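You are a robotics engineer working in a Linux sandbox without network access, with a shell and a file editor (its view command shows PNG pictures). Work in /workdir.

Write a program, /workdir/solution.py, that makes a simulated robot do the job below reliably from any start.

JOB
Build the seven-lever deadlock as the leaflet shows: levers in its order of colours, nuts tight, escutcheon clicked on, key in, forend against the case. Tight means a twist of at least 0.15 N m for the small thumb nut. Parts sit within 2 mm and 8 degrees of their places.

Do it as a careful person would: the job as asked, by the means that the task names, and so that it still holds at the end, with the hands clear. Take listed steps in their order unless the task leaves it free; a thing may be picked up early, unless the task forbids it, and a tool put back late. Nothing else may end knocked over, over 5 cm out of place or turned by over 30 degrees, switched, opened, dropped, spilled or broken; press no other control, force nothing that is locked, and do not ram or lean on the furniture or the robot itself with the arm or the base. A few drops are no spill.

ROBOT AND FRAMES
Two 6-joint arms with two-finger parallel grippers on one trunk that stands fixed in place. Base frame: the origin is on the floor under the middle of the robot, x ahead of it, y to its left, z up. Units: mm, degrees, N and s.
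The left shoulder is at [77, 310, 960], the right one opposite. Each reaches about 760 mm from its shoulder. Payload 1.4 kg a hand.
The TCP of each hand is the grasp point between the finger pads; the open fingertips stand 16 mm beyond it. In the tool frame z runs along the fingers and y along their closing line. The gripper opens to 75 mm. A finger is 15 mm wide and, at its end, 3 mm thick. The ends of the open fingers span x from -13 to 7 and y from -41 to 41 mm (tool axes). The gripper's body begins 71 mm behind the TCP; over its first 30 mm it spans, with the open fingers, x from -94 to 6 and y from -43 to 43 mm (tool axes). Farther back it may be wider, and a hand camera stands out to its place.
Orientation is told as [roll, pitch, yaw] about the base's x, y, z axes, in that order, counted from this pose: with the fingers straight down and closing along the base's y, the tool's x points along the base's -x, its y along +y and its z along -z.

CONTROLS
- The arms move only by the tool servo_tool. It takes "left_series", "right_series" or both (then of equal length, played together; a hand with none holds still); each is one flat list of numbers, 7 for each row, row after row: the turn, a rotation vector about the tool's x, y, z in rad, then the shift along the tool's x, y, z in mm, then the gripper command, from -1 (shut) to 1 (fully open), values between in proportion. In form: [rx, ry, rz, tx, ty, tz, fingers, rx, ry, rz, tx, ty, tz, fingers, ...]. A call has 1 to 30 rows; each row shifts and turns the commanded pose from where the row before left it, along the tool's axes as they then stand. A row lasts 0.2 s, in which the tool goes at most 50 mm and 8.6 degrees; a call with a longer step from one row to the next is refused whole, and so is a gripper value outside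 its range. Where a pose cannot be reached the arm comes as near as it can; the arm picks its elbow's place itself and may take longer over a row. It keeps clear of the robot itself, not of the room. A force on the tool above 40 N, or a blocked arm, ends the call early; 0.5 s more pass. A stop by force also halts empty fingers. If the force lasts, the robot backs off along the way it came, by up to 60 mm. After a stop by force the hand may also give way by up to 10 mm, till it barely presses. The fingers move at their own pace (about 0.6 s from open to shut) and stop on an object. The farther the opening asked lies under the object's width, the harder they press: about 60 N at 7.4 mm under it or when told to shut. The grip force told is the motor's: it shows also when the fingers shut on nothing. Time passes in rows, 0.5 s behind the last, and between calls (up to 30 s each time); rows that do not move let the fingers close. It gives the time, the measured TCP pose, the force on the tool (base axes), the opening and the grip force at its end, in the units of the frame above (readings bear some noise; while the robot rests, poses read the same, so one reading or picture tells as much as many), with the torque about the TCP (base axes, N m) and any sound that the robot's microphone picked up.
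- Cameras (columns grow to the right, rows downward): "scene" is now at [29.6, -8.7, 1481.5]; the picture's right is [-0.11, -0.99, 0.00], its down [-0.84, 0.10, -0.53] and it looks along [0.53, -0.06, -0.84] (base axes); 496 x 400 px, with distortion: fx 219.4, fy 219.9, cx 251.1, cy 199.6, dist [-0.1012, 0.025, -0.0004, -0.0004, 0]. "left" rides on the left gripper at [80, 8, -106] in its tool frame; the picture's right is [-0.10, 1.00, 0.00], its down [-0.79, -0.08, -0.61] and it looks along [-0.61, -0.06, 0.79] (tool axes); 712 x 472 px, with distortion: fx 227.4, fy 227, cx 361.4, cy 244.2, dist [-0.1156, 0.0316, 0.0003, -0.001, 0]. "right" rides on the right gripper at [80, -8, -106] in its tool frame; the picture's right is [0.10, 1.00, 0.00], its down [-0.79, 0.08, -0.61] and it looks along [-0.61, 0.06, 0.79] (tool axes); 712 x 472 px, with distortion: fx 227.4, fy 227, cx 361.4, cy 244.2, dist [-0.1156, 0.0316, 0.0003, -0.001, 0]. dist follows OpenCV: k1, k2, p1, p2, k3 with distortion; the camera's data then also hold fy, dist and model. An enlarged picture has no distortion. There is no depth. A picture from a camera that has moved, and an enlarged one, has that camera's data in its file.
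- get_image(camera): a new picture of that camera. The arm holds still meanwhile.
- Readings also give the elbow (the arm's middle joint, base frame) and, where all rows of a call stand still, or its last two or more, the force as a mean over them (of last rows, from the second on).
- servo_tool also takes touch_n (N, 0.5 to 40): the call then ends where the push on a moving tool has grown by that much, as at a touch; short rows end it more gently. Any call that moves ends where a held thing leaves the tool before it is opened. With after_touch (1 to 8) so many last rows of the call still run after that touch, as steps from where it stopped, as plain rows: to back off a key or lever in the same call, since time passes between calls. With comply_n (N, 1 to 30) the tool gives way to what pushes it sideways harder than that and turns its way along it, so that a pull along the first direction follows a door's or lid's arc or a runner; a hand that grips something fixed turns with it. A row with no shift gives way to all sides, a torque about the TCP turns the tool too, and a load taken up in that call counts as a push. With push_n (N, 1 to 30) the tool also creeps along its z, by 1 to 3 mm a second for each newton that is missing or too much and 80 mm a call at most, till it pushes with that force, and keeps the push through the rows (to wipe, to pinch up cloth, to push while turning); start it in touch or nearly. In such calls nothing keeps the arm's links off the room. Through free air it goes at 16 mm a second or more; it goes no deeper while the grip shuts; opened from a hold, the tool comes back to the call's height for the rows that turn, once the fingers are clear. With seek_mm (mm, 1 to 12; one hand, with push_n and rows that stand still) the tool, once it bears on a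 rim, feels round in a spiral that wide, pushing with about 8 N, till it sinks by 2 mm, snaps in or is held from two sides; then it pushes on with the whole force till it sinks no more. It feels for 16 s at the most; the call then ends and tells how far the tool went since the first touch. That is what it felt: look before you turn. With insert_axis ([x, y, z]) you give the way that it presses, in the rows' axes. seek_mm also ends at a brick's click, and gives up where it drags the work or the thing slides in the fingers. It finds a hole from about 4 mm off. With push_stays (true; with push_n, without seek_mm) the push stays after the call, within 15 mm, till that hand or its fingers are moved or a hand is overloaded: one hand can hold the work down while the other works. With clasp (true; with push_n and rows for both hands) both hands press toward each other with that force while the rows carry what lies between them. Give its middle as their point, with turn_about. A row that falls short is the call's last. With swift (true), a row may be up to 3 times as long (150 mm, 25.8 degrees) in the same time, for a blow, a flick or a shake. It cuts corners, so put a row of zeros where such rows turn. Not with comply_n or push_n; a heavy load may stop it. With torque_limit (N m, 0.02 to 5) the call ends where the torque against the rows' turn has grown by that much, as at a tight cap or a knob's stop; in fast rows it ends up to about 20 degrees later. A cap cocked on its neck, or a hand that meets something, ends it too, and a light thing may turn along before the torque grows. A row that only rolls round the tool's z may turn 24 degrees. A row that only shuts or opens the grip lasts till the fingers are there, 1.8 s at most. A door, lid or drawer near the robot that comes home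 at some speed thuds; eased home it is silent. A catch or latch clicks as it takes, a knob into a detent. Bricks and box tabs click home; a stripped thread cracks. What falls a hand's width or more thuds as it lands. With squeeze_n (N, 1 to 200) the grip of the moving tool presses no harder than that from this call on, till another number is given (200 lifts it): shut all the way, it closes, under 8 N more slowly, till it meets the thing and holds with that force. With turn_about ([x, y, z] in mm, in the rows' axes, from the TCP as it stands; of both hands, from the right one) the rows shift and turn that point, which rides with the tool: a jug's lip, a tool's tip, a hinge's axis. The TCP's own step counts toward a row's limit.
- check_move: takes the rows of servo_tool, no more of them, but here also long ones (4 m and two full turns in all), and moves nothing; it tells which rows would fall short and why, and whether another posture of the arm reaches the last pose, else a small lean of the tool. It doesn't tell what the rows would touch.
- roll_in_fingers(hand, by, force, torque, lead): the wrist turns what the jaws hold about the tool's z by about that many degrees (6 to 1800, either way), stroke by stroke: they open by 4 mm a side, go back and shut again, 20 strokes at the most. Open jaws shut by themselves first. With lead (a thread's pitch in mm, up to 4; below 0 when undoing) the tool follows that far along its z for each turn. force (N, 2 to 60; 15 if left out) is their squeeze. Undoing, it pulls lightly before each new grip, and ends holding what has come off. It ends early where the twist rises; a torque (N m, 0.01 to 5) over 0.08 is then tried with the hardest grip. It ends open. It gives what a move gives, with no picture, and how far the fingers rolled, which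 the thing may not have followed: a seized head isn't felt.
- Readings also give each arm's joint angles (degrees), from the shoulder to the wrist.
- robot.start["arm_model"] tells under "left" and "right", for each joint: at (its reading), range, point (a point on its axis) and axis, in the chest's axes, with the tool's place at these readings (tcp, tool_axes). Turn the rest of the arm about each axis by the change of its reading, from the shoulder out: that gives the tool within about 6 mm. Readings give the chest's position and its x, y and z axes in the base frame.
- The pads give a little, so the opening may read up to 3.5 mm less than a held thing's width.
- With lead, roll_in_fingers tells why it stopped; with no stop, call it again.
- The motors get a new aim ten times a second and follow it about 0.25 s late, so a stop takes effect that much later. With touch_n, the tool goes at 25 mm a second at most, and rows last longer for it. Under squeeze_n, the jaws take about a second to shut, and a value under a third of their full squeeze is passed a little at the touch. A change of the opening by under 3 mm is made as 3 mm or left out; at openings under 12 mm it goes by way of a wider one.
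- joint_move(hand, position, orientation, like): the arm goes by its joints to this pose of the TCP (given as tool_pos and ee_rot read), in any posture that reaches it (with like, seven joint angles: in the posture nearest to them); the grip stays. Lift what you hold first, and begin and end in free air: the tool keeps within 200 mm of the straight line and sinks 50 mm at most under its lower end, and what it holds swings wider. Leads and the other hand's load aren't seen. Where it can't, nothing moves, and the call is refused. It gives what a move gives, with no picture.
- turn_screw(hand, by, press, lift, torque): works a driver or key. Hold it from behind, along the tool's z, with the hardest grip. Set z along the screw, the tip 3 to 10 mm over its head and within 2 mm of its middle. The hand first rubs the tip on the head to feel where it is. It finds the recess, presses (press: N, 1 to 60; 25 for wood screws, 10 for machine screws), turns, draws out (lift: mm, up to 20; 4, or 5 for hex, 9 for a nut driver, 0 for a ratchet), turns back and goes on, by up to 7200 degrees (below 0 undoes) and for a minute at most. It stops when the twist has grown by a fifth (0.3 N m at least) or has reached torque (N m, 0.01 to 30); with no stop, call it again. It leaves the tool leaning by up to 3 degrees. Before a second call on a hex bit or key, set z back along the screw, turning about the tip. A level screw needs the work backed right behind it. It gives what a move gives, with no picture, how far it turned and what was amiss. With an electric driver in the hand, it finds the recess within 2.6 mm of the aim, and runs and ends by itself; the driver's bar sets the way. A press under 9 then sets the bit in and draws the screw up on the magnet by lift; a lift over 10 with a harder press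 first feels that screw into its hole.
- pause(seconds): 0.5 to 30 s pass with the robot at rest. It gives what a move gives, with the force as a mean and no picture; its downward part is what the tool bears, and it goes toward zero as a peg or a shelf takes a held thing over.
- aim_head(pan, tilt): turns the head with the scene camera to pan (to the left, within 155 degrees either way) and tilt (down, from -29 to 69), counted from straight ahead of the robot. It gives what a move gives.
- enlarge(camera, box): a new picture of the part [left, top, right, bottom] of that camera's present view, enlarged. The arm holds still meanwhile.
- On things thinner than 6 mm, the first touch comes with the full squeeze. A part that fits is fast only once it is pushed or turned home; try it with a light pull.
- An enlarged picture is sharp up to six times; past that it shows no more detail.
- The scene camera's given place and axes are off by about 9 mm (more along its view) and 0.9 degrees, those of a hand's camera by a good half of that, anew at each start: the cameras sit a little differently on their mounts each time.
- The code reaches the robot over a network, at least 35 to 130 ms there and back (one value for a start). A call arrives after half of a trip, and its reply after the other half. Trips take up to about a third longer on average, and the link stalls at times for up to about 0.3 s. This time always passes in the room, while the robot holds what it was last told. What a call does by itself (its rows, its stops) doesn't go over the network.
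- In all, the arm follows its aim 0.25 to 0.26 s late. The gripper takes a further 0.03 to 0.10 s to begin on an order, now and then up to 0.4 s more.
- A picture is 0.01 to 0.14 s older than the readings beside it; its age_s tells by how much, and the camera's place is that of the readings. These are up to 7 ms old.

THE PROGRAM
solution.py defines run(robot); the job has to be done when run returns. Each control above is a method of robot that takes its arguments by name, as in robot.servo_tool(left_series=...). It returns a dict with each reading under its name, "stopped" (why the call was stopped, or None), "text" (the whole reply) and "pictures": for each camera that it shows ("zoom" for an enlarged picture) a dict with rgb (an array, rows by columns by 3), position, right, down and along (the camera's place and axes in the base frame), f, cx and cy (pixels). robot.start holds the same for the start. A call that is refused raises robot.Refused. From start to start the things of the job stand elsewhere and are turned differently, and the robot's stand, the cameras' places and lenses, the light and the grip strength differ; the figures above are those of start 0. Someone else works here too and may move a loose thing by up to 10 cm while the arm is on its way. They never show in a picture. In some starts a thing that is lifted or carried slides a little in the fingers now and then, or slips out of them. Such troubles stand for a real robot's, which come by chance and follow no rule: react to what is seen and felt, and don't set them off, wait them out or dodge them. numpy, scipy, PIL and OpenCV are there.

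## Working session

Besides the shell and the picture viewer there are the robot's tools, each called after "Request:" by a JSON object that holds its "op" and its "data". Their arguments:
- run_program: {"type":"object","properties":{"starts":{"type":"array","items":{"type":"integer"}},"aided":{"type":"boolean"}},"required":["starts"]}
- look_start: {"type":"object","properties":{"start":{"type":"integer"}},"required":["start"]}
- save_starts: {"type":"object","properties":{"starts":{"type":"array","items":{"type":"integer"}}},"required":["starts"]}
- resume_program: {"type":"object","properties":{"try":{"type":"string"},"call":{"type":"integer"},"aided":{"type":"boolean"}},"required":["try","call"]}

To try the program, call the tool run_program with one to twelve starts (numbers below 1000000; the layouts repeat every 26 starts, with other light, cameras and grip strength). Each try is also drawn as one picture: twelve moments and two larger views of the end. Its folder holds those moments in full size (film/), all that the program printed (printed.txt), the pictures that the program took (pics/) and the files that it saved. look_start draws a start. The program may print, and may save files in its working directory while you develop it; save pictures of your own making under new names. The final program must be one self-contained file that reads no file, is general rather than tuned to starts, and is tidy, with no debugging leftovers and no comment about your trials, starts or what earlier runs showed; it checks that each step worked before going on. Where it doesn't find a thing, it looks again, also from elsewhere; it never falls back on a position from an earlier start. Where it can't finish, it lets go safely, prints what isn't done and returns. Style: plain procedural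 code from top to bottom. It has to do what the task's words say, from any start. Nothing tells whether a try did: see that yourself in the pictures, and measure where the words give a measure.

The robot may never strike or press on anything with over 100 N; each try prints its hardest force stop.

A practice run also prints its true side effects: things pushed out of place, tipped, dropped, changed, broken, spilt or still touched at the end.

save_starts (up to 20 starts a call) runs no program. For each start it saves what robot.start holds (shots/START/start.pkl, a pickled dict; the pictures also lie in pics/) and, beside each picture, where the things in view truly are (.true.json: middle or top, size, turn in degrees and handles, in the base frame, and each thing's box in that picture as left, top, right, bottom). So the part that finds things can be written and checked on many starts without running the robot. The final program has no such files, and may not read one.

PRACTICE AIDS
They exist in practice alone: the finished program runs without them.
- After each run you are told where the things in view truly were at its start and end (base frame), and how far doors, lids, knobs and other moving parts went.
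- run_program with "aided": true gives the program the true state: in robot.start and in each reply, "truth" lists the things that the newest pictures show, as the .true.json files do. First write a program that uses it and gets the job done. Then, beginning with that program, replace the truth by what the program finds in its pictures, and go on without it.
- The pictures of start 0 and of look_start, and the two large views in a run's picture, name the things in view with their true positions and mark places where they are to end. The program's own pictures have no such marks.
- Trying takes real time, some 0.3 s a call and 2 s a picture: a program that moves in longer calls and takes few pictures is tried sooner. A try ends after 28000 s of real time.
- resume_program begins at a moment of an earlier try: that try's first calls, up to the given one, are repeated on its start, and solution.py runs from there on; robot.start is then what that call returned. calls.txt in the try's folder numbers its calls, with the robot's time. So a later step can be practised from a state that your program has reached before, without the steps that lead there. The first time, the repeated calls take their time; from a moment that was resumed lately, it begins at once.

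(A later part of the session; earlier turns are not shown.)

View /workdir/pics/m.png

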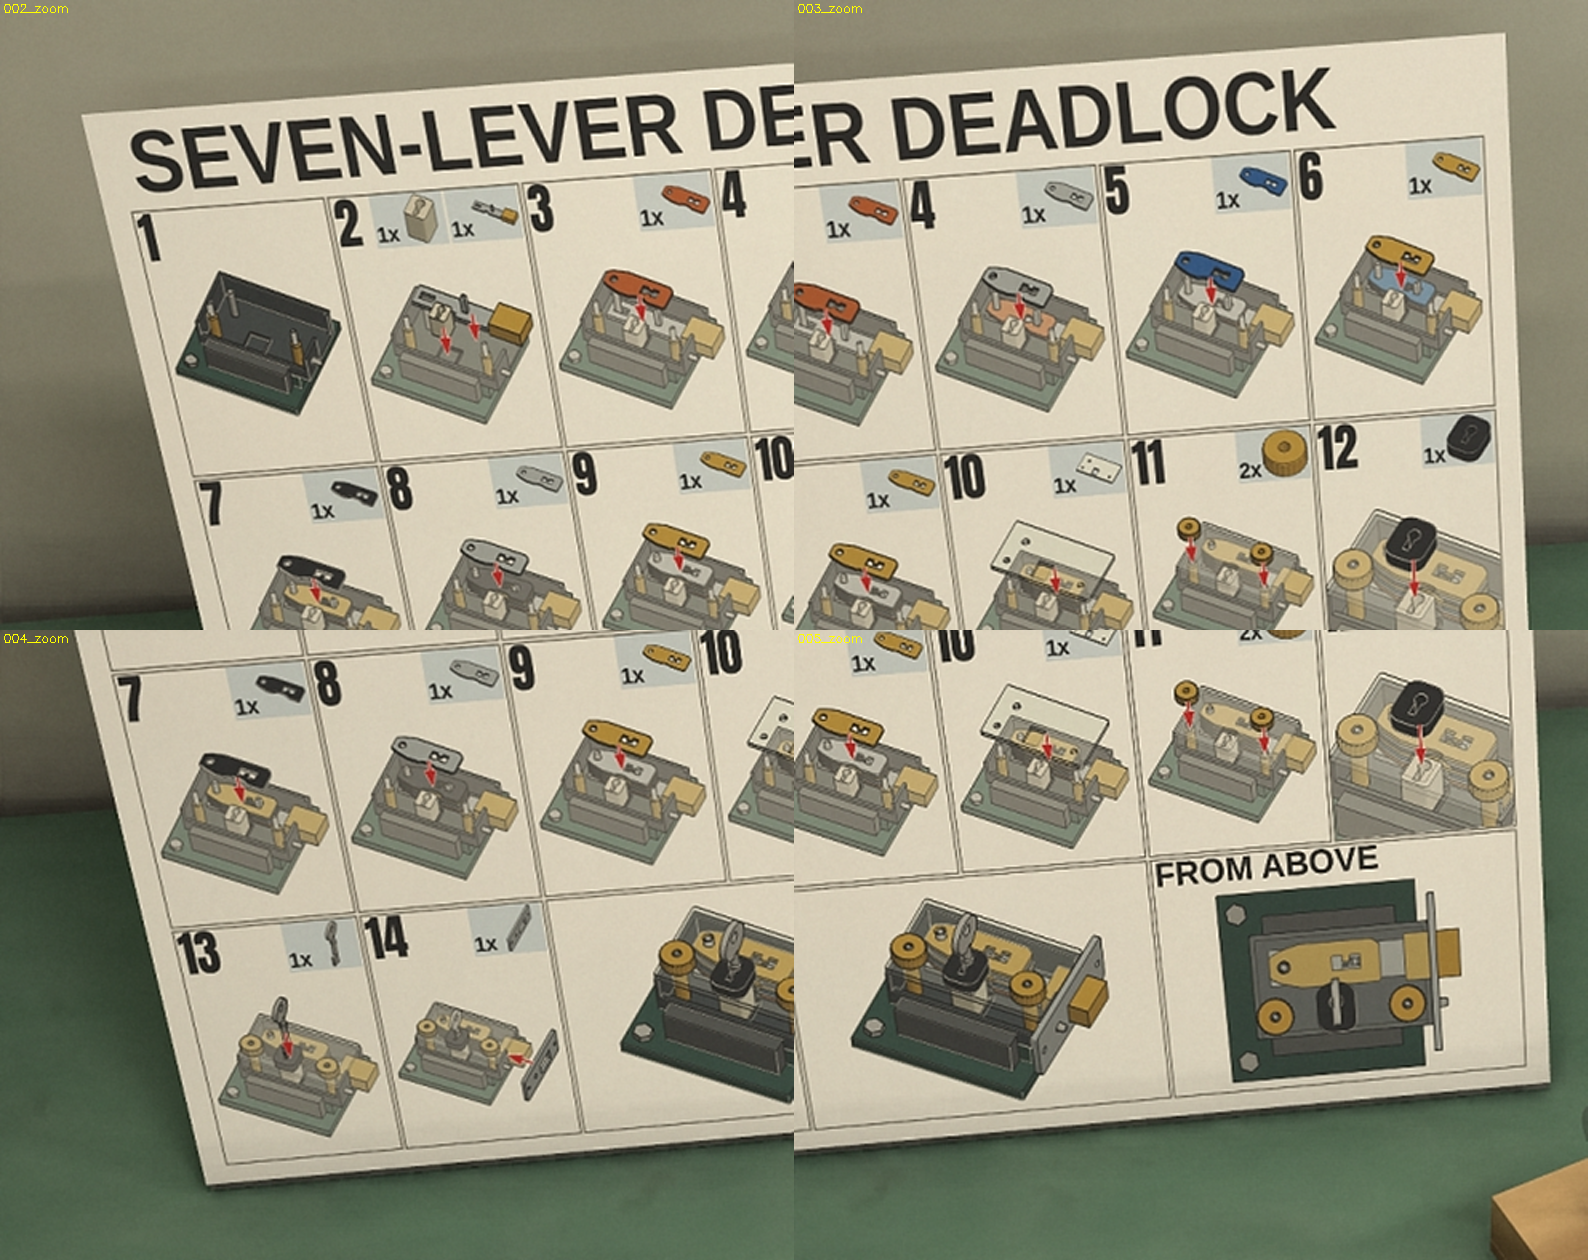

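View /workdir/pics/m2.png

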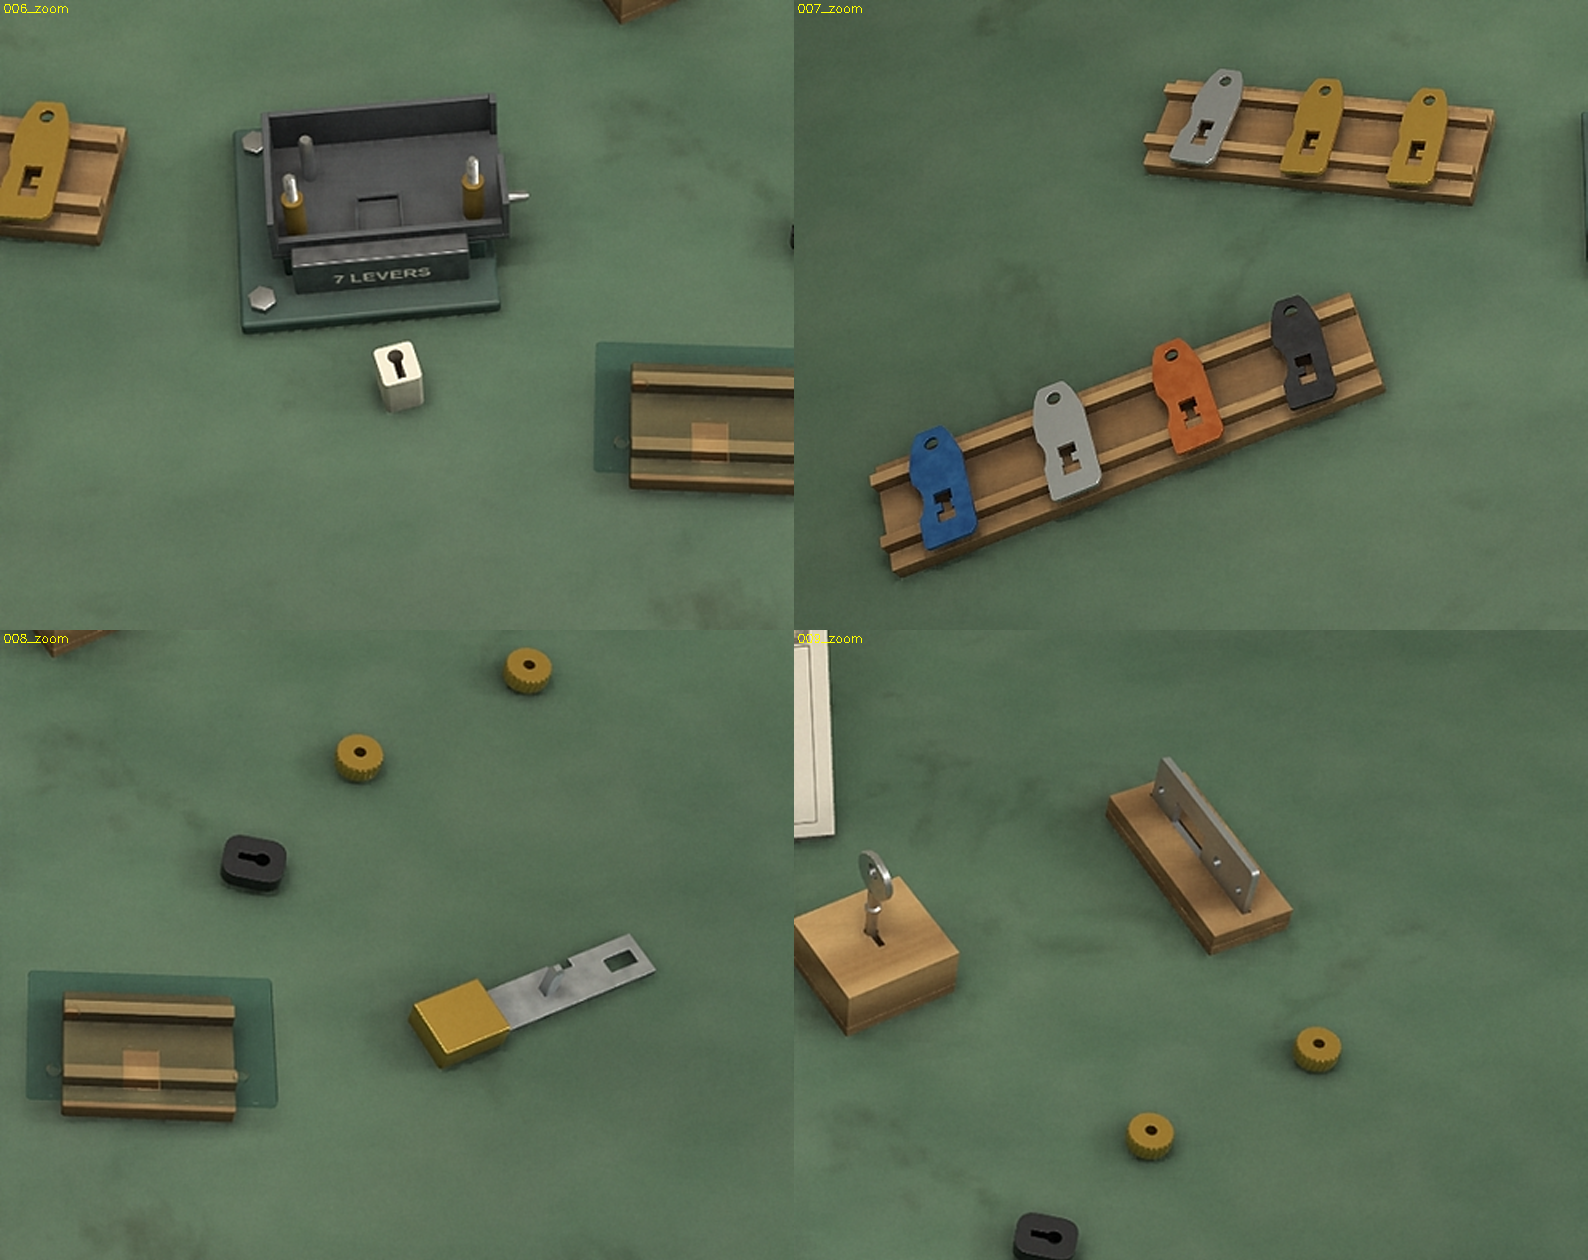

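```bash
cd /workdir; python3 - <<'E'
import pickle,cv2,numpy as np
ims=[]
for s in range(20):
    d=pickle.load(open(f'shots/{s}/start.pkl','rb'))
    im=d['pictures']['scene']['rgb'][:,:,::-1].copy()
    cv2.putText(im,str(s),(5,20),0,0.7,(0,255,255),2)
    ims.append(im)
    print(s,d['left_tool_pos'],d['right_tool_pos'],d['head pan, tilt'],d['pictures']['scene']['position'],d['pictures']['scene']['f'],d['pictures']['left']['f'],d['pictures']['right']['f'],d['chest position'])
M=np.vstack([np.hstack(ims[i*4:i*4+4]) for i in range(3)])
cv2.imwrite('pics/m.png',M)
M=np.vstack([np.hstack(ims[12+i*4:12+i*4+4]) for i in range(2)])
cv2.imwrite('pics/m2.png',M)
E
```

```text
0 [274.1, 451.6, 979.4] [249.4, -475.2, 978.2] [-6.5, 57.7] [  29.6   -8.7 1481.5] 219.4 227.4 227.4 [-0.0, -0.1, 960.0]
1 [305.1, 138.6, 981.2] [267.2, -61.7, 980.3] [-3.6, 62.7] [  23.2   -4.4 1475.2] 223.7 227.4 227.4 [-0.1, -0.1, 960.0]
2 [332.5, 212.6, 980.4] [271.0, -25.8, 980.6] [16.0, 66.6] [  15.3   17.6 1470.6] 220.3 227.4 227.4 [0.1, 0.0, 960.2]
3 [272.3, 28.8, 982.1] [341.1, -261.0, 980.8] [-2.6, 65.5] [  19.3   -3.  1471.9] 229.7 227.4 227.4 [0.1, 0.0, 960.1]
4 [246.5, 481.0, 1005.7] [306.1, -130.0, 980.2] [3.3, 60.4] [  26.4    4.3 1478. ] 286.3 227.4 227.4 [0.1, 0.0, 960.0]
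5 [335.1, 211.1, 981.1] [315.9, -104.0, 980.9] [3.6, 62.7] [  23.3    4.4 1475.2] 256.1 227.4 227.4 [-0.0, -0.1, 960.1]
6 [269.4, 452.3, 980.0] [252.4, -471.7, 1024.5] [3.7, 68.8] [  14.4    4.  1468.2] 227.2 227.4 227.4 [-0.1, 0.2, 960.0]
7 [301.9, 143.5, 1005.8] [311.0, -119.2, 980.2] [-3.2, 63.0] [  22.8   -3.9 1474.8] 243.5 227.4 227.4 [0.1, -0.0, 960.1]
8 [296.5, 152.1, 1025.6] [266.0, -463.9, 980.2] [-5.6, 61.5] [  24.7   -6.9 1476.7] 235.3 227.4 227.4 [-0.0, -0.1, 960.0]
9 [279.0, 438.1, 984.9] [244.4, -483.1, 1008.1] [-3.7, 56.6] [  31.3   -4.9 1483. ] 223.0 227.4 227.4 [0.2, 0.0, 960.1]
10 [305.0, 132.2, 981.0] [252.7, -473.9, 978.2] [-17.7, 49.3] [  35.9  -26.1 1493.5] 220.9 227.4 227.4 [-0.1, 0.1, 960.0]
11 [269.5, 48.4, 981.8] [317.0, -230.7, 981.0] [-8.5, 66.3] [  17.4   -9.4 1470.9] 253.0 227.4 227.4 [0.0, 0.0, 959.9]
12 [334.2, 211.1, 980.5] [277.2, -439.6, 977.8] [20.2, 68.4] [  11.2   21.1 1468.6] 258.8 227.4 227.4 [0.0, 0.1, 960.1]
13 [250.7, 109.0, 1024.8] [309.5, -132.6, 983.6] [2.0, 59.5] [  27.7    2.5 1479.1] 250.2 227.4 227.4 [-0.2, 0.0, 959.9]
14 [315.7, 108.6, 981.4] [335.2, -257.6, 983.1] [-11.8, 59.4] [  28.   -15.3 1476.4] 276.2 227.4 227.4 [0.1, -0.1, 960.0]
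15 [230.5, 496.5, 1000.6] [288.9, -424.9, 978.9] [-1.1, 53.1] [  35.7   -1.6 1487.8] 289.4 227.4 227.4 [0.0, 0.0, 960.0]
16 [286.2, 429.2, 980.0] [300.3, -148.9, 980.9] [-17.5, 51.6] [  33.6  -25.1 1490. ] 240.6 227.4 227.4 [-0.1, -0.0, 960.1]
17 [317.9, 98.1, 981.6] [229.1, -500.4, 980.3] [-6.5, 60.9] [  25.3   -8.1 1477.4] 246.3 227.4 227.4 [-0.2, 0.1, 959.8]
18 [294.6, 414.7, 979.5] [307.1, -247.9, 981.1] [-6.5, 61.1] [  25.1   -8.1 1477.1] 265.9 227.4 227.4 [0.0, -0.0, 960.0]
19 [266.2, 459.2, 980.1] [289.0, -167.3, 981.0] [-0.8, 57.2] [ 3.0600e+01 -1.0000e+00  1.4821e+03] 215.8 227.4 227.4 [-0.2, 0.0, 960.0]
```

View /workdir/pics/m.png

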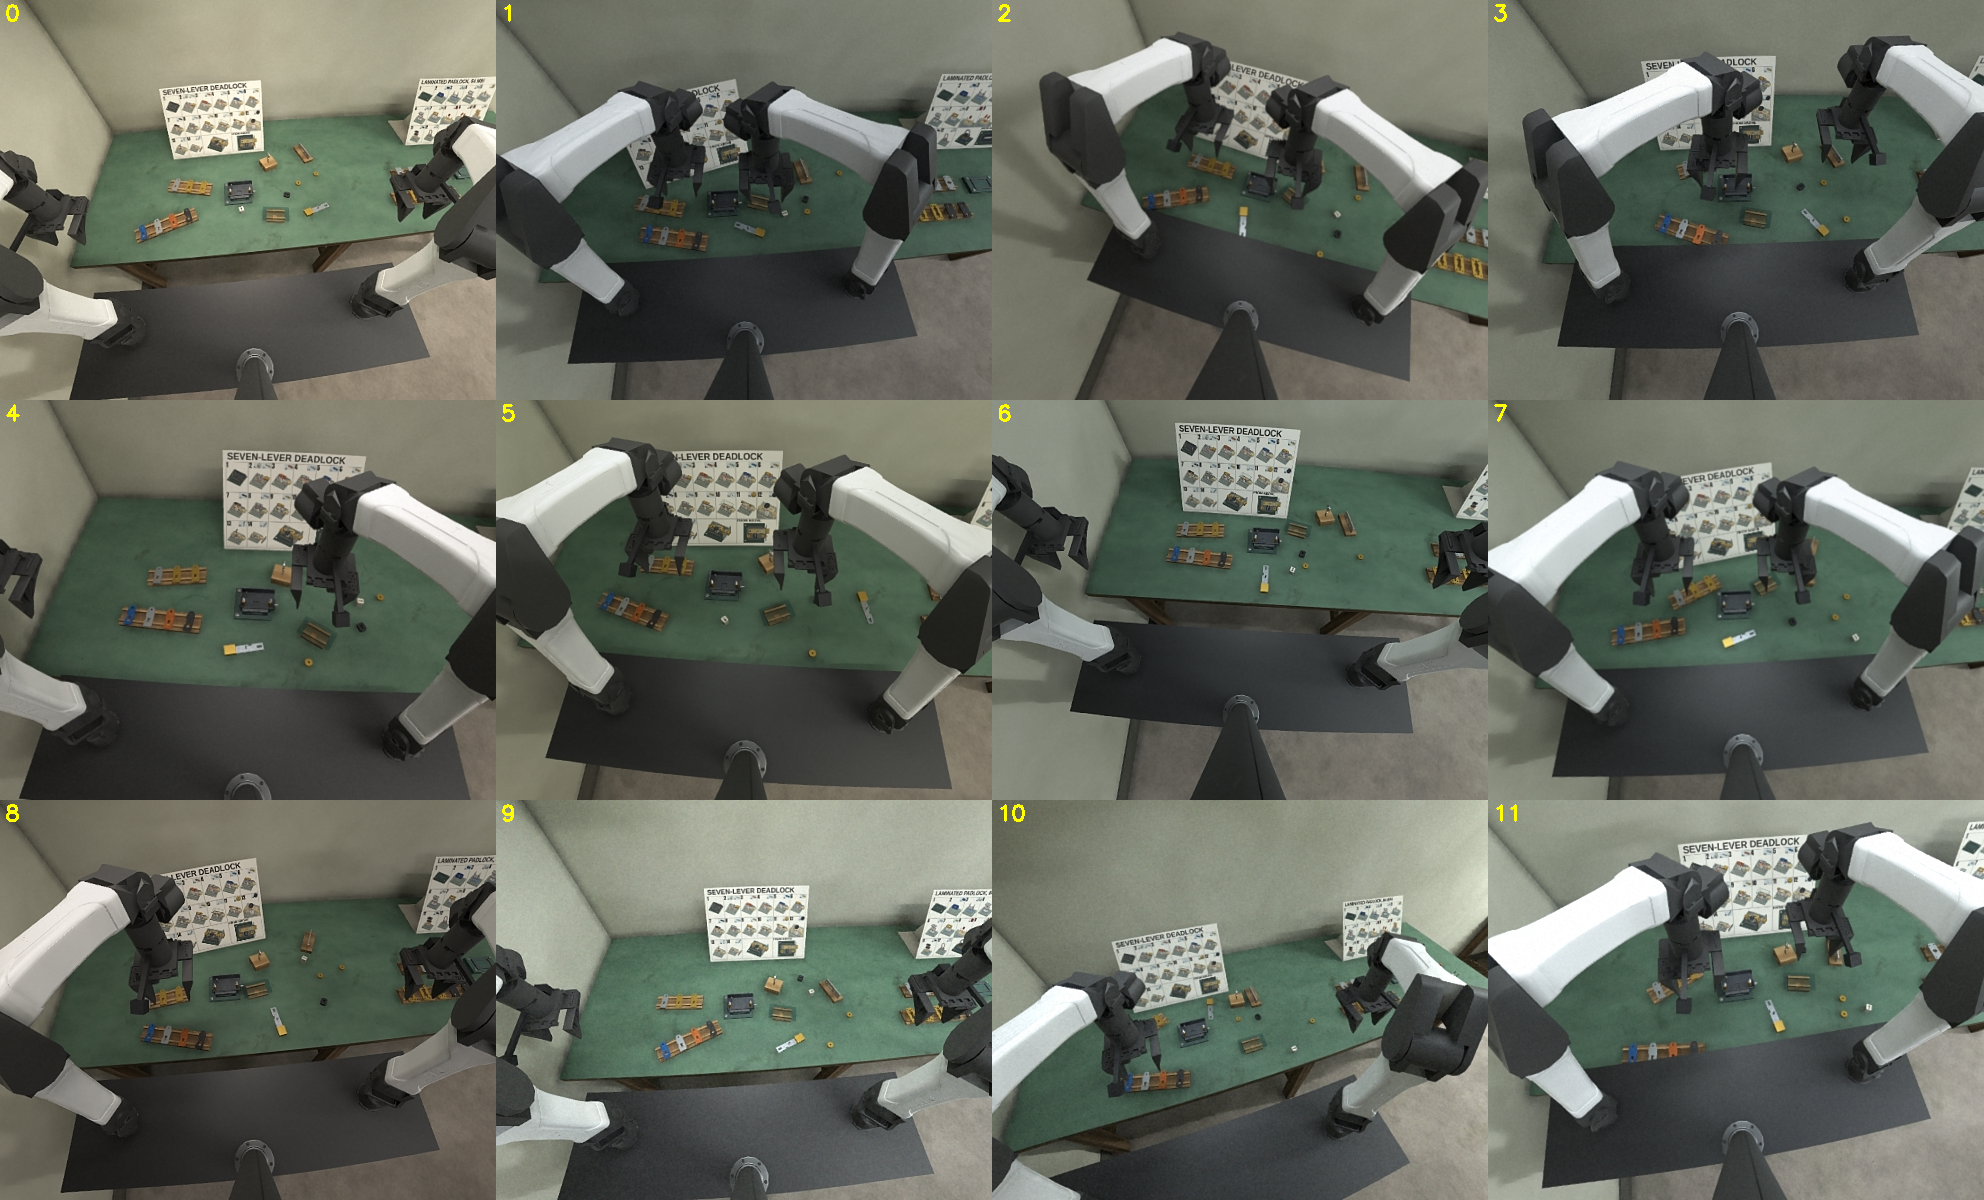

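```bash
cd /workdir; python3 - <<'E'
import json,glob,collections
import numpy as np
T=collections.defaultdict(list)
for s in range(20):
    seen={}
    for f in glob.glob(f'shots/{s}/pics/*.true.json'):
        for t in json.load(open(f))['things']:
            seen[(t['name'],tuple(t['centre']))]=t
    for k,t in seen.items(): T[k[0]].append((s,*[int(x) for x in t['centre'][:2]],int(t['yaw']),tuple(t['size']),tuple(t['foot_top_z'])))
for n,v in T.items():
    print(n,set((x[4],x[5]) for x in v))
    if n=='deadlock lever':
        a=np.array([x[1:4] for x in v]); print(a.min(0),a.max(0), sorted(set(a[:,2]%360)))
    else: print('  ',[x[:4] for x in v])
E
```

```text
deadlock slide {((107.0, 26.0, 23.0), (740.0, 763.0))}
   [(0, 428, -296, 108), (1, 279, -35, -115), (2, 236, 73, 13), (3, 252, -254, -143), (4, 294, 26, 102), (5, 385, -352, 12), (6, 378, -59, 177), (7, 266, -10, 110), (8, 337, -119, -170), (9, 319, -170, -66), (10, 630, -89, -11), (11, 267, -150, -170), (12, 339, 10, -9), (13, 325, -180, 2), (14, 416, -117, -82), (15, 495, 160, 1), (16, 360, -338, -154), (17, 279, -132, -105), (18, 387, -156, 19), (19, 651, -93, -178)]
key guide {((16.0, 18.0, 22.0), (740.0, 762.0))}
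   [(0, 450, -3, -79), (1, 322, -162, -164), (2, 347, -235, 137), (3, 512, -21, 20), (4, 452, -313, 174), (5, 311, 86, 134), (6, 411, -152, 67), (7, 240, -375, 112), (8, 579, -257, -39), (9, 523, -289, -171), (10, 343, -339, -175), (11, 239, -441, -116), (12, 411, -115, 145), (13, 501, -45, 162), (14, 338, -15, -57), (15, 328, -59, 154), (16, 778, -267, 141), (17, 599, -339, -63), (18, 491, -382, -80), (19, 405, -66, -180)]
deadlock lever {((62.0, 24.0, 3.0), (758.0, 761.0))}
[ 190   28 -179] [629 466 180] [np.int64(144), np.int64(149), np.int64(158), np.int64(160), np.int64(161), np.int64(162), np.int64(163), np.int64(164), np.int64(165), np.int64(166), np.int64(168), np.int64(169), np.int64(170), np.int64(171), np.int64(173), np.int64(174), np.int64(175), np.int64(176), np.int64(177), np.int64(178), np.int64(179), np.int64(180), np.int64(181), np.int64(182), np.int64(183), np.int64(184), np.int64(185), np.int64(186), np.int64(188), np.int64(189), np.int64(190), np.int64(191), np.int64(193), np.int64(194), np.int64(195), np.int64(196), np.int64(198), np.int64(199), np.int64(200), np.int64(201), np.int64(202), np.int64(203), np.int64(204), np.int64(206), np.int64(207), np.int64(208), np.int64(209), np.int64(213)]
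deadlock cover {((100.0, 58.0, 4.0), (758.0, 762.0))}
   [(0, 416, -130, -98), (1, 379, -76, -109), (2, 373, -76, -117), (3, 270, -60, -102), (4, 344, -174, -121), (5, 343, -68, -67), (6, 594, -179, -104), (7, 452, -110, -63), (8, 463, -60, -80), (9, 437, -159, -103), (10, 413, -200, -89), (11, 362, -249, -102), (12, 482, -126, -94), (13, 345, -63, -92), (14, 475, -240, -90), (15, 412, -126, -88), (16, 438, -215, -94), (17, 457, -216, -80), (18, 540, -279, -84), (19, 507, -119, -88)]
deadlock key {((6.0, 26.0, 70.0), (746.0, 816.0))}
   [(0, 674, -136, -68), (1, 554, -136, -64), (2, 521, -131, -72), (3, 517, -208, -73), (4, 538, -81, -104), (5, 529, -42, -58), (6, 664, -290, -76), (7, 474, -254, -98), (8, 588, -83, -71), (9, 567, -145, -116), (10, 638, -208, -95), (11, 470, -228, -80), (12, 566, -155, -83), (13, 648, -132, -118), (14, 554, -247, -94), (15, 572, -113, -58), (16, 631, -170, -68), (17, 575, -166, -74), (18, 646, -206, -61), (19, 660, -185, -68)]
deadlock forend {((4.0, 88.0, 34.0), (746.0, 780.0))}
   [(0, 721, -309, -73), (1, 498, -259, -82), (2, 527, -318, -80), (3, 511, -364, -69), (4, 547, -292, -98), (5, 668, -199, -80), (6, 639, -383, -80), (7, 600, -300, -114), (8, 671, -296, -112), (9, 528, -374, -70), (10, 637, -283, -90), (11, 459, -403, -104), (12, 684, -161, -102), (13, 698, -250, -126), (14, 574, -421, -88), (15, 704, -266, -52), (16, 537, -357, -81), (17, 615, -417, -53), (18, 668, -434, -102), (19, 723, -335, -64)]
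small thumb nut {((21.0, 21.0, 11.0), (740.0, 751.0))}
   [(0, 556, -249, 98), (0, 597, -337, 122), (1, 329, -246, 129), (1, 483, -407, -75), (2, 197, -199, 19), (2, 438, -309, 43), (3, 393, -309, 62), (3, 256, -362, 96), (4, 262, -148, -124), (4, 476, -383, -64), (5, 228, -173, 20), (5, 522, -254, -120), (6, 436, -203, 151), (6, 491, -416, -94), (7, 317, -330, -15), (7, 390, -389, 3), (8, 501, -304, 143), (8, 531, -398, 9), (9, 300, -310, -30), (9, 413, -416, 143), (10, 542, -186, -176), (10, 439, -474, 37), (11, 286, -374, 47), (11, 235, -362, -161), (12, 359, -213, -24), (12, 530, -231, 37), (13, 421, -257, 45), (13, 534, -431, 79), (14, 346, -300, -103), (14, 493, -456, -90), (15, 283, -138, -82), (15, 468, -317, 39), (16, 322, -192, -92), (16, 539, -448, 116), (17, 444, -386, -165), (17, 514, -425, 90), (18, 431, -382, -173), (18, 531, -423, -159), (19, 423, -221, -51), (19, 472, -238, -44)]
keyhole escutcheon {((22.0, 27.0, 12.0), (740.0, 752.0))}
   [(0, 504, -191, 160), (1, 378, -249, -114), (2, 281, -250, 85), (3, 380, -225, 31), (4, 373, -308, -67), (5, 401, -196, -95), (6, 487, -193, -112), (7, 311, -185, 106), (8, 391, -290, -118), (9, 601, -262, 58), (10, 528, -267, -78), (11, 484, -296, 171), (12, 583, -243, 175), (13, 568, -233, 176), (14, 634, -287, 159), (15, 490, -141, 120), (16, 517, -242, -74), (17, 559, -251, -86), (18, 690, -354, -101), (19, 584, -239, 116)]
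long lever rest {((236.0, 58.0, 18.0), (740.0, 758.0))}
   [(0, 418, 284, -72), (1, 263, 225, -101), (8, 310, 221, -103), (10, 378, 162, -102), (12, 346, 311, -107), (14, 405, 151, -86), (17, 407, 175, -98)]
short lever rest {((180.0, 58.0, 18.0), (740.0, 758.0))}
   [(2, 418, 250, -93)]
cover rest {((70.0, 54.0, 18.0), (740.0, 758.0))}
   [(3, 270, -60, -102), (4, 344, -174, -121), (5, 343, -68, -67), (7, 452, -110, -63), (11, 362, -249, -102), (13, 345, -63, -92), (16, 438, -215, -94), (18, 540, -279, -84), (19, 507, -119, -88)]
latch plate {((64.0, 32.0, 4.0), (758.0, 762.0))}
   [(6, 435, -711, 3), (9, 385, -661, 3), (15, 385, -611, 3)]
```

Request:
{"op": "look_start", "data": {"start": 11}}

```text
time_s: 0.0
left_tool_pos: [269.5, 48.4, 981.8]
left_ee_rot: [0.0, -0.3, -0.2]
left_wrist_force: [0.4, -0.2, 0.0]
left_moment: [0.02, 0.02, 0.0]
left_opening: 75.0
left_gripper_force: 0.1
left_joint angles: [44.9, 18.6, 0.0, 82.4, 78.7, 90.2, 44.7]
left_elbow: [133.8, 226.0, 1209.9]
right_tool_pos: [317.0, -230.7, 981.0]
right_ee_rot: [0.1, 1.0, -0.1]
right_wrist_force: [0.7, -0.5, 0.7]
right_moment: [-0.05, 0.02, 0.03]
right_opening: 75.0
right_gripper_force: 0.1
right_joint angles: [12.8, 8.9, 0.0, 94.9, 77.1, 89.7, 12.9]
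right_elbow: [118.9, -286.9, 1221.1]
chest position: [0.0, 0.0, 959.9]
chest axes: [[1.0, -0.0002, 0.0], [0.0002, 1.0, 0.0], [0.0, 0.0, 1.0]]
head pan, tilt: [-8.5, 66.3]
pictures: runs/003_start11/pics/000_scene.png, runs/003_start11/pics/000_right.png, runs/003_start11/pics/000_left.png
```

View /workdir/runs/002_start0/film.png

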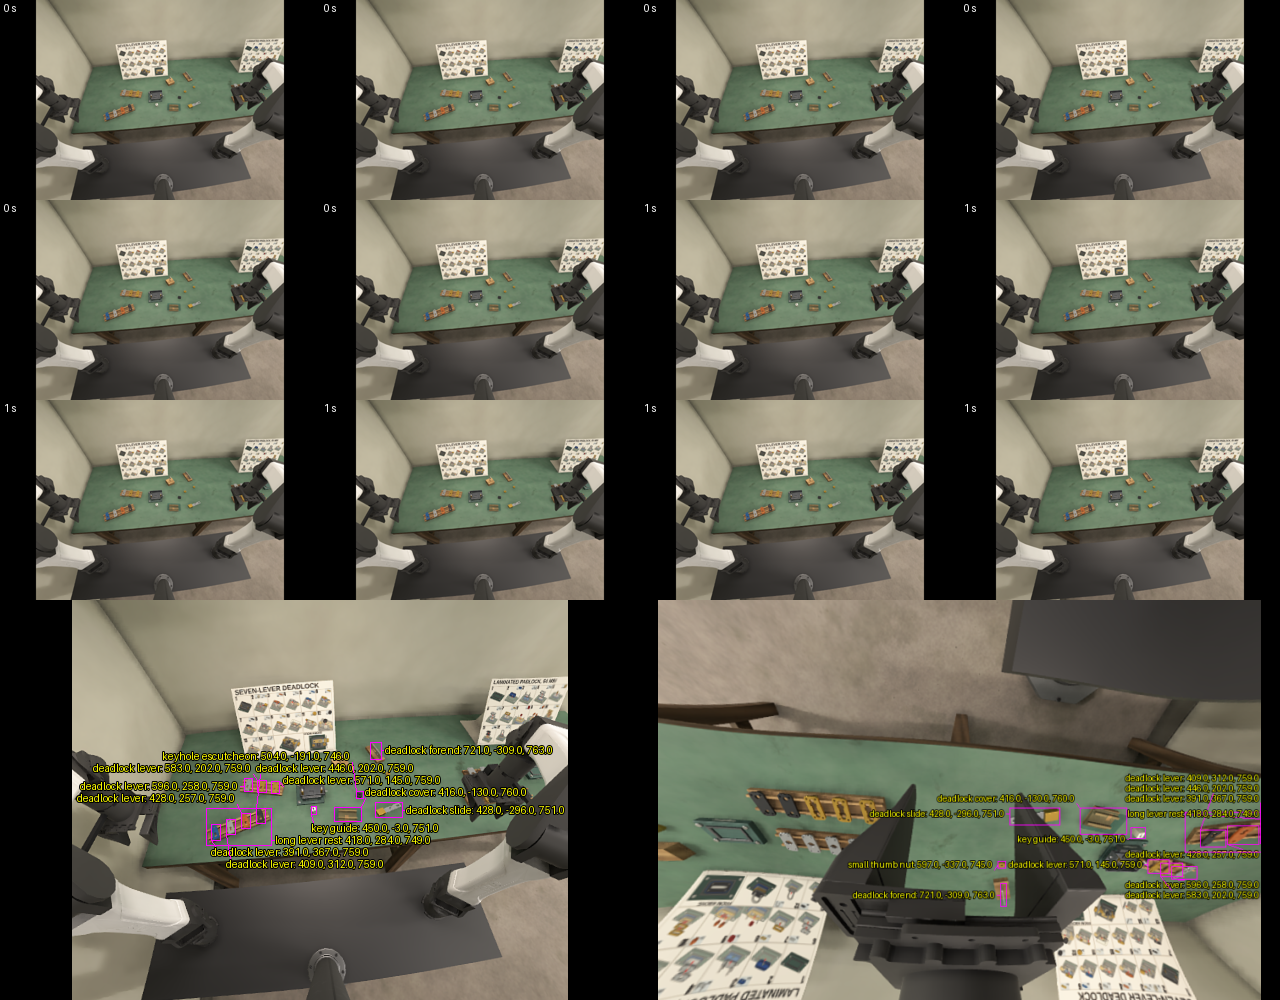

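```bash
cd /workdir; cat > solution.py <<'E'
import numpy as np, os, time, pickle
def run(robot):
    print(os.getcwd(), os.listdir('.'), os.cpu_count())
    def show(tag,r,t0):
        print(tag, round(time.time()-t0,2), r['time_s'], r['right_tool_pos'], r['right_ee_rot'], r['right_joint angles'], r['right_wrist_force'], r['right_opening'], list(r.get('pictures',{})), r['stopped'])
    t0=time.time(); r=robot.servo_tool(right_series=[0,0,0,0,0,0,1]); show('still',r,t0); print(r['text']); print(r.keys())
    for k in range(2):
        t0=time.time(); r=robot.servo_tool(right_series=[0,0,0,0,0,0,1]); show('still',r,t0)
    t0=time.time(); r=robot.servo_tool(right_series=[0,0,0,-10,20,10,1]*10); show('move',r,t0)
    for k in range(3):
        t0=time.time(); r=robot.servo_tool(right_series=[0,0,0,0,0,0,1]); show('still',r,t0)
    for k in range(12):
        t0=time.time(); r=robot.servo_tool(right_series=[0,0,0,0,-1,0,1]); show('y-1',r,t0)
    for k in range(12):
        t0=time.time(); r=robot.servo_tool(right_series=[0,0,0,0,0,-1,1]); show('z-1',r,t0)
    t0=time.time(); r=robot.pause(seconds=5); show('pause',r,t0)
    t0=time.time(); r=robot.get_image(camera='right'); print(time.time()-t0, r.keys(), r['text'])
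    t0=time.time(); r=robot.enlarge(camera='right',box=[200,100,500,300]); print(time.time()-t0, r.keys(), r['text'], r['pictures']['zoom']['rgb'].shape)
    t0=time.time(); r=robot.check_move(right_series=[0,0,0,-400,0,0,1]); print(time.time()-t0, r)
E
```

```text
(no output)
```

Request:
{"op": "run_program", "data": {"starts": [0], "aided": true}}

```text
start 0: the program ran to its end; ended at 32 s after 35 calls; force stops 0; side effects: none; picture: runs/004_start0/film.png
truly, at the start (base frame, mm): deadlock slide middle [428.0, -296.0, 751.0], turned 108.0 degrees; key guide middle [450.0, -3.0, 751.0], turned -79.0 degrees; deadlock lever middle [428.0, 257.0, 759.0], turned -160.0 degrees; deadlock lever middle [596.0, 258.0, 759.0], turned 164.0 degrees; deadlock lever middle [391.0, 367.0, 759.0], turned -161.0 degrees; deadlock lever middle [571.0, 145.0, 759.0], turned 169.0 degrees; deadlock lever middle [446.0, 202.0, 759.0], turned -165.0 degrees; deadlock lever middle [409.0, 312.0, 759.0], turned -161.0 degrees; deadlock lever middle [583.0, 202.0, 759.0], turned 169.0 degrees; deadlock cover middle [416.0, -130.0, 760.0], turned -98.0 degrees; deadlock key middle [674.0, -136.0, 781.0], turned -68.0 degrees; deadlock forend middle [721.0, -309.0, 763.0], turned -73.0 degrees; small thumb nut middle [556.0, -249.0, 745.0], turned 98.0 degrees; small thumb nut middle [597.0, -337.0, 745.0], turned 122.0 degrees; keyhole escutcheon middle [504.0, -191.0, 746.0], turned 160.0 degrees; long lever rest middle [418.0, 284.0, 749.0], turned -72.0 degrees
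truly, at the end (base frame, mm): deadlock slide middle [428.0, -296.0, 751.0], turned 108.0 degrees; key guide middle [450.0, -3.0, 751.0], turned -79.0 degrees; deadlock lever middle [428.0, 257.0, 759.0], turned -160.0 degrees; deadlock lever middle [596.0, 258.0, 759.0], turned 164.0 degrees; deadlock lever middle [391.0, 367.0, 759.0], turned -161.0 degrees; deadlock lever middle [571.0, 145.0, 759.0], turned 169.0 degrees; deadlock lever middle [446.0, 202.0, 759.0], turned -165.0 degrees; deadlock lever middle [409.0, 312.0, 759.0], turned -161.0 degrees; deadlock lever middle [583.0, 202.0, 759.0], turned 169.0 degrees; deadlock cover middle [416.0, -130.0, 760.0], turned -98.0 degrees; deadlock key middle [674.0, -136.0, 781.0], turned -68.0 degrees; deadlock forend middle [721.0, -309.0, 763.0], turned -73.0 degrees; small thumb nut middle [556.0, -249.0, 745.0], turned 98.0 degrees; small thumb nut middle [597.0, -337.0, 745.0], turned 122.0 degrees; keyhole escutcheon middle [504.0, -191.0, 746.0], turned 160.0 degrees; cover rest middle [416.0, -130.0, 749.0], turned -98.0 degrees
t hand would fall short': 'row 1 (row 1: joint 4 at its end (1 is at the shoulder); short by 229.0 mm and 0.0 degrees; no clear posture reaches the last pose from here)', 'truth': [{'name': 'deadlock slide', 'centre': [428.0, -296.0, 751.0], 'size': [107.0, 26.0, 23.0], 'yaw': 108.0, 'tilt': 0, 'foot_top_z': [740.0, 763.0]}, {'name': 'key guide', 'centre': [450.0, -3.0, 751.0], 'size': [16.0, 18.0, 22.0], 'yaw': -79.0, 'tilt': 0, 'foot_top_z': [740.0, 762.0]}, {'name': 'deadlock lever', 'centre': [428.0, 257.0, 759.0], 'size': [62.0, 24.0, 3.0], 'yaw': -160.0, 'tilt': 0, 'foot_top_z': [758.0, 761.0]}, {'name': 'deadlock lever', 'centre': [596.0, 258.0, 759.0], 'size': [62.0, 24.0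, 3.0], 'yaw': 164.0, 'tilt': 0, 'foot_top_z': [758.0, 761.0]}, {'name': 'deadlock lever', 'centre': [391.0, 367.0, 759.0], 'size': [62.0, 24.0, 3.0], 'yaw': -161.0, 'tilt': 0, 'foot_top_z': [758.0, 761.0]}, {'name': 'deadlock lever', 'centre': [571.0, 145.0, 759.0], 'size': [62.0, 24.0, 3.0], 'yaw': 169.0, 'tilt': 0, 'foot_top_z': [758.0, 761.0]}, {'name': 'deadlock lever', 'centre': [446.0, 202.0, 759.0], 'size': [62.0, 24.0, 3.0], 'yaw': -165.0, 'tilt': 0, 'foot_top_z': [758.0, 761.0]}, {'name': 'deadlock lever', 'centre': [409.0, 312.0, 759.0], 'size': [62.0, 24.0, 3.0], 'yaw': -161.0, 'tilt': 0, 'foot_top_z': [758.0, 761.0]}, {'name': 'deadlock lever', 'centre': [583.0, 202.0, 759.0], 'size': [62.0, 24.0, 3.0], 'yaw': 169.0, 'tilt': 0, 'foot_top_z': [758.0, 761.0]}, {'name': 'deadlock cover', 'centre': [416.0, -130.0, 760.0], 'size': [100.0, 58.0, 4.0], 'yaw': -98.0, 'tilt': 0, 'foot_top_z': [758.0, 762.0]}, {'name': 'deadlock key', 'centre': [674.0, -136.0, 781.0], 'size': [6.0, 26.0, 70.0], 'yaw': -68.0, 'tilt': 0, 'foot_top_z': [746.0, 816.0]}, {'name': 'deadlock forend', 'centre': [721.0, -309.0, 763.0], 'size': [4.0, 88.0, 34.0], 'yaw': -73.0, 'tilt': 0, 'foot_top_z': [746.0, 780.0]}, {'name': 'small thumb nut', 'centre': [556.0, -249.0, 745.0], 'size': [21.0, 21.0, 11.0], 'yaw': 98.0, 'tilt': 0, 'foot_top_z': [740.0, 751.0]}, {'name': 'small thumb nut', 'centre': [597.0, -337.0, 745.0], 'size': [21.0, 21.0, 11.0], 'yaw': 122.0, 'tilt': 0, 'foot_top_z': [740.0, 751.0]}, {'name': 'keyhole escutcheon', 'centre': [504.0, -191.0, 746.0], 'size': [22.0, 27.0, 12.0], 'yaw': 160.0, 'tilt': 0, 'foot_top_z': [740.0, 752.0]}, {'name': 'cover rest', 'centre': [416.0, -130.0, 749.0], 'size': [70.0, 54.0, 18.0], 'yaw': -98.0, 'tilt': 0, 'foot_top_z': [740.0, 758.0]}], 'pictures':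 {}}
```

```bash
cd /workdir; cut -c1-420 runs/004_start0/printed.txt; ls runs/004_start0/pics | wc -l
```

```text
/workdir/runs/004_start0 ['.link', 'solution.py', 'printed.txt', 'pics'] 2
still 0.36 0.8 [249.5, -475.1, 978.2] [-0.7, 0.4, -0.1] [-36.4, 4.1, 0.0, 100.8, 75.0, 90.8, -36.4] [0.3, -0.1, 0.0] 75.0 [] None
time_s: 0.8
left_tool_pos: [274.0, 451.6, 979.4]
left_ee_rot: [0.9, -0.1, 0.1]
left_wrist_force: [0.6, 0.1, 0.5]
left_mean force: [-0.21, 0.07, 0.11]
left_moment: [-0.01, -0.02, 0.02]
left_opening: 75.0
left_gripper_force: 0.0
left_joint angles: [-30.1, 5.4, 0.0, 99.0, 75.0, 90.7, -29.9]
left_elbow: [99.0, 321.7, 1222.9]
right_tool_pos: [249.5, -475.1, 978.2]
right_ee_rot: [-0.7, 0.4, -0.1]
right_wrist_force: [0.3, -0.1, 0.0]
right_mean force: [-0.12, -0.1, 0.08]
right_moment: [0.01, -0.04, 0.02]
right_opening: 75.0
right_gripper_force: 0.1
right_joint angles: [-36.4, 4.1, 0.0, 100.8, 75.0, 90.8, -36.4]
right_elbow: [91.1, -323.0, 1223.1]
right joints allow a turn about the tool's z of: [160.0, -80.0]
chest position: [-0.0, -0.1, 960.0]
chest axes: [[1.0, 0.0, 0.0], [0.0, 1.0, 0.0], [0.0, 0.0, 1.0]]
head pan, tilt: [-6.5, 57.7]
dict_keys(['stopped', 'text', 'time_s', 'left_tool_pos', 'left_ee_rot', 'left_wrist_force', 'left_mean force', 'left_moment', 'left_opening', 'left_gripper_force', 'left_joint angles', 'left_elbow', 'right_tool_pos', 'right_ee_rot', 'right_wrist_force', 'right_mean force', 'right_moment', 'right_opening', 'right_gripper_force', 'right_joint angles', 'right_elbow', "right joints allow a turn about the tool's z of", 'c
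still 0.41 1.6 [249.5, -475.1, 978.2] [-0.7, 0.4, -0.1] [-36.4, 4.1, 0.0, 100.8, 75.0, 90.8, -36.4] [0.3, 0.3, 1.0] 75.0 [] None
still 0.47 2.3 [249.5, -475.1, 978.2] [-0.7, 0.4, -0.1] [-36.4, 4.1, 0.0, 100.8, 75.0, 90.8, -36.4] [-0.5, -0.9, 0.2] 75.0 [] None
move 1.35 4.9 [344.8, -274.6, 874.4] [0.1, 0.6, -0.1] [4.3, 17.5, 0.0, 109.0, 54.0, 89.9, 4.4] [-3.2, 0.2, -1.2] 75.0 [] None
still 0.37 5.7 [344.7, -274.8, 874.4] [0.1, 0.6, -0.1] [4.3, 17.5, 0.0, 109.0, 54.1, 89.9, 4.4] [-0.4, -0.6, 0.2] 75.0 [] None
still 0.6 6.5 [344.7, -274.8, 874.4] [0.1, 0.6, -0.1] [4.3, 17.5, 0.0, 109.0, 54.1, 89.9, 4.4] [-1.2, -0.7, -0.6] 75.0 [] None
still 0.42 7.2 [344.7, -274.8, 874.4] [0.1, 0.6, -0.1] [4.3, 17.5, 0.0, 109.0, 54.1, 89.9, 4.4] [-0.9, -0.8, 0.6] 75.0 [] None
y-1 0.41 8.0 [346.4, -276.0, 875.0] [0.1, 0.4, -0.2] [4.1, 17.7, 0.0, 108.6, 54.2, 89.9, 4.3] [-3.6, -0.3, -0.2] 75.0 [] None
y-1 0.43 8.8 [346.7, -276.1, 874.4] [0.0, 0.5, -0.2] [4.1, 17.8, 0.0, 108.6, 54.1, 89.9, 4.3] [-0.8, 0.0, 0.0] 75.0 [] None
y-1 0.38 9.6 [346.5, -276.8, 874.3] [0.0, 0.5, -0.1] [3.9, 17.8, 0.0, 108.6, 54.1, 89.9, 4.1] [-0.4, -0.7, -0.4] 75.0 [] None
y-1 0.38 10.3 [348.1, -277.9, 874.7] [0.0, 0.3, -0.2] [3.8, 17.9, 0.0, 108.3, 54.1, 90.0, 3.9] [-1.3, 1.1, -0.4] 75.0 [] None
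y-1 0.39 11.1 [347.9, -279.5, 874.9] [0.0, 0.3, -0.1] [3.5, 17.9, 0.0, 108.3, 54.1, 90.0, 3.6] [-0.2, 0.0, 0.7] 75.0 [] None
y-1 0.59 11.9 [349.1, -280.3, 875.0] [0.0, 0.3, -0.1] [3.3, 18.0, 0.0, 108.2, 54.1, 90.0, 3.5] [-2.2, -0.3, 0.1] 75.0 [] None
y-1 0.42 12.7 [349.1, -281.1, 875.1] [0.0, 0.2, -0.1] [3.2, 18.0, 0.0, 108.2, 54.1, 90.0, 3.4] [-0.8, 0.0, -0.1] 75.0 [] None
y-1 0.39 13.5 [349.2, -282.2, 875.0] [0.0, 0.2, -0.1] [3.0, 18.0, 0.0, 108.2, 54.1, 90.0, 3.2] [-0.9, -0.3, -0.4] 75.0 [] None
y-1 0.42 14.3 [349.2, -282.1, 875.0] [0.0, 0.2, -0.1] [3.1, 18.0, 0.0, 108.2, 54.1, 90.0, 3.2] [-1.0, 0.6, -0.4] 75.0 [] None
y-1 0.38 15.0 [349.3, -282.6, 875.0] [0.0, 0.2, -0.2] [3.0, 18.0, 0.0, 108.2, 54.1, 90.0, 3.1] [-1.3, -0.4, -0.2] 75.0 [] None
y-1 0.38 15.8 [349.1, -283.2, 875.0] [0.0, 0.2, -0.2] [2.9, 18.0, 0.0, 108.2, 54.1, 90.0, 3.0] [-0.7, 0.6, 0.5] 75.0 [] None
y-1 0.41 16.6 [350.5, -283.7, 875.3] [0.0, 0.2, -0.2] [2.7, 18.1, 0.0, 107.9, 54.1, 90.0, 2.9] [-0.8, 0.9, -0.6] 75.0 [] None
z-1 0.57 17.4 [350.0, -284.2, 875.6] [0.0, 0.3, -0.2] [2.6, 18.1, 0.0, 107.9, 54.3, 90.0, 2.8] [-2.0, 0.6, 0.3] 75.0 [] None
z-1 0.43 18.1 [349.3, -284.8, 875.7] [0.0, 0.5, -0.2] [2.6, 18.1, 0.0, 107.9, 54.5, 90.0, 2.7] [-0.1, 0.5, -0.9] 75.0 [] None
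z-1 0.43 18.9 [349.4, -285.3, 875.8] [0.0, 0.4, -0.2] [2.5, 18.1, 0.0, 107.9, 54.5, 90.0, 2.6] [0.0, 0.3, 0.5] 75.0 [] None
z-1 0.41 19.7 [348.1, -285.3, 876.0] [0.0, 0.7, -0.2] [2.5, 18.1, 0.0, 107.8, 54.8, 90.0, 2.7] [-0.3, 0.7, -0.9] 75.0 [] None
z-1 0.44 20.5 [347.6, -285.5, 877.3] [0.0, 0.8, -0.2] [2.5, 17.9, 0.0, 107.7, 55.1, 90.0, 2.7] [-1.6, 0.7, -1.3] 75.0 [] None
z-1 0.44 21.2 [347.2, -285.6, 878.7] [0.0, 0.8, -0.2] [2.5, 17.7, 0.0, 107.7, 55.3, 90.0, 2.7] [0.6, 0.4, -0.6] 75.0 [] None
z-1 0.39 22.0 [347.8, -285.7, 879.8] [0.0, 0.8, -0.2] [2.5, 17.7, 0.0, 107.4, 55.6, 90.0, 2.6] [-0.9, 0.4, -0.7] 75.0 [] None
z-1 0.56 22.8 [348.0, -285.3, 880.9] [0.0, 0.7, -0.2] [2.5, 17.6, 0.0, 107.3, 55.8, 90.0, 2.7] [3.0, 0.2, -1.5] 75.0 [] None
z-1 0.46 23.6 [347.4, -285.5, 881.9] [0.0, 0.8, -0.2] [2.5, 17.6, 0.0, 107.2, 56.1, 90.0, 2.7] [0.5, -0.5, -0.6] 75.0 [] None
z-1 0.35 24.4 [347.5, -285.5, 881.8] [0.0, 0.8, -0.2] [2.5, 17.6, 0.0, 107.2, 56.1, 90.0, 2.7] [-0.5, 0.0, -0.8] 75.0 [] None
z-1 0.35 25.1 [348.1, -285.5, 882.8] [0.0, 0.8, -0.2] [2.5, 17.6, 0.0, 106.9, 56.3, 90.0, 2.6] [0.5, 0.5, -0.6] 75.0 [] None
z-1 0.41 25.9 [348.0, -285.6, 885.1] [0.0, 0.7, -0.2] [2.5, 17.4, 0.0, 106.7, 56.7, 90.0, 2.7] [-0.3, 0.8, -0.1] 75.0 [] None
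pause 2.59 31.5 [348.2, -285.6, 885.1] [0.0, 0.7, -0.2] [2.5, 17.4, 0.0, 106.7, 56.7, 90.0, 2.7] [0.9, 0.5, -0.5] 75.0 [] None
0.9495248794555664 dict_keys(['stopped', 'text', 'taken', 'truth', 'pictures']) taken
0.5661206245422363 dict_keys(['stopped', 'text', '2.17 times; it has an f, cx and cy of its own', 'truth', 'pictures']) 2.17 times; it has an f, cx and cy of its own (475, 712, 3)
0.1004035472869873 {'stopped': None, 'text': 'right hand would fall short: row 1 (row 1: joint 4 at its end (1 is at the shoulder); short by 229.0 mm and 0.0 degrees; no clear posture reaches the last pose from here)', 'right hand would fall short': 'row 1 (row 1: joint 4 at its end (1 is at the shoulder); short by 229.0 mm and 0.0 degrees; no clear posture reaches the last pose from here)', 'truth': [{'name': 'deadl
10
```

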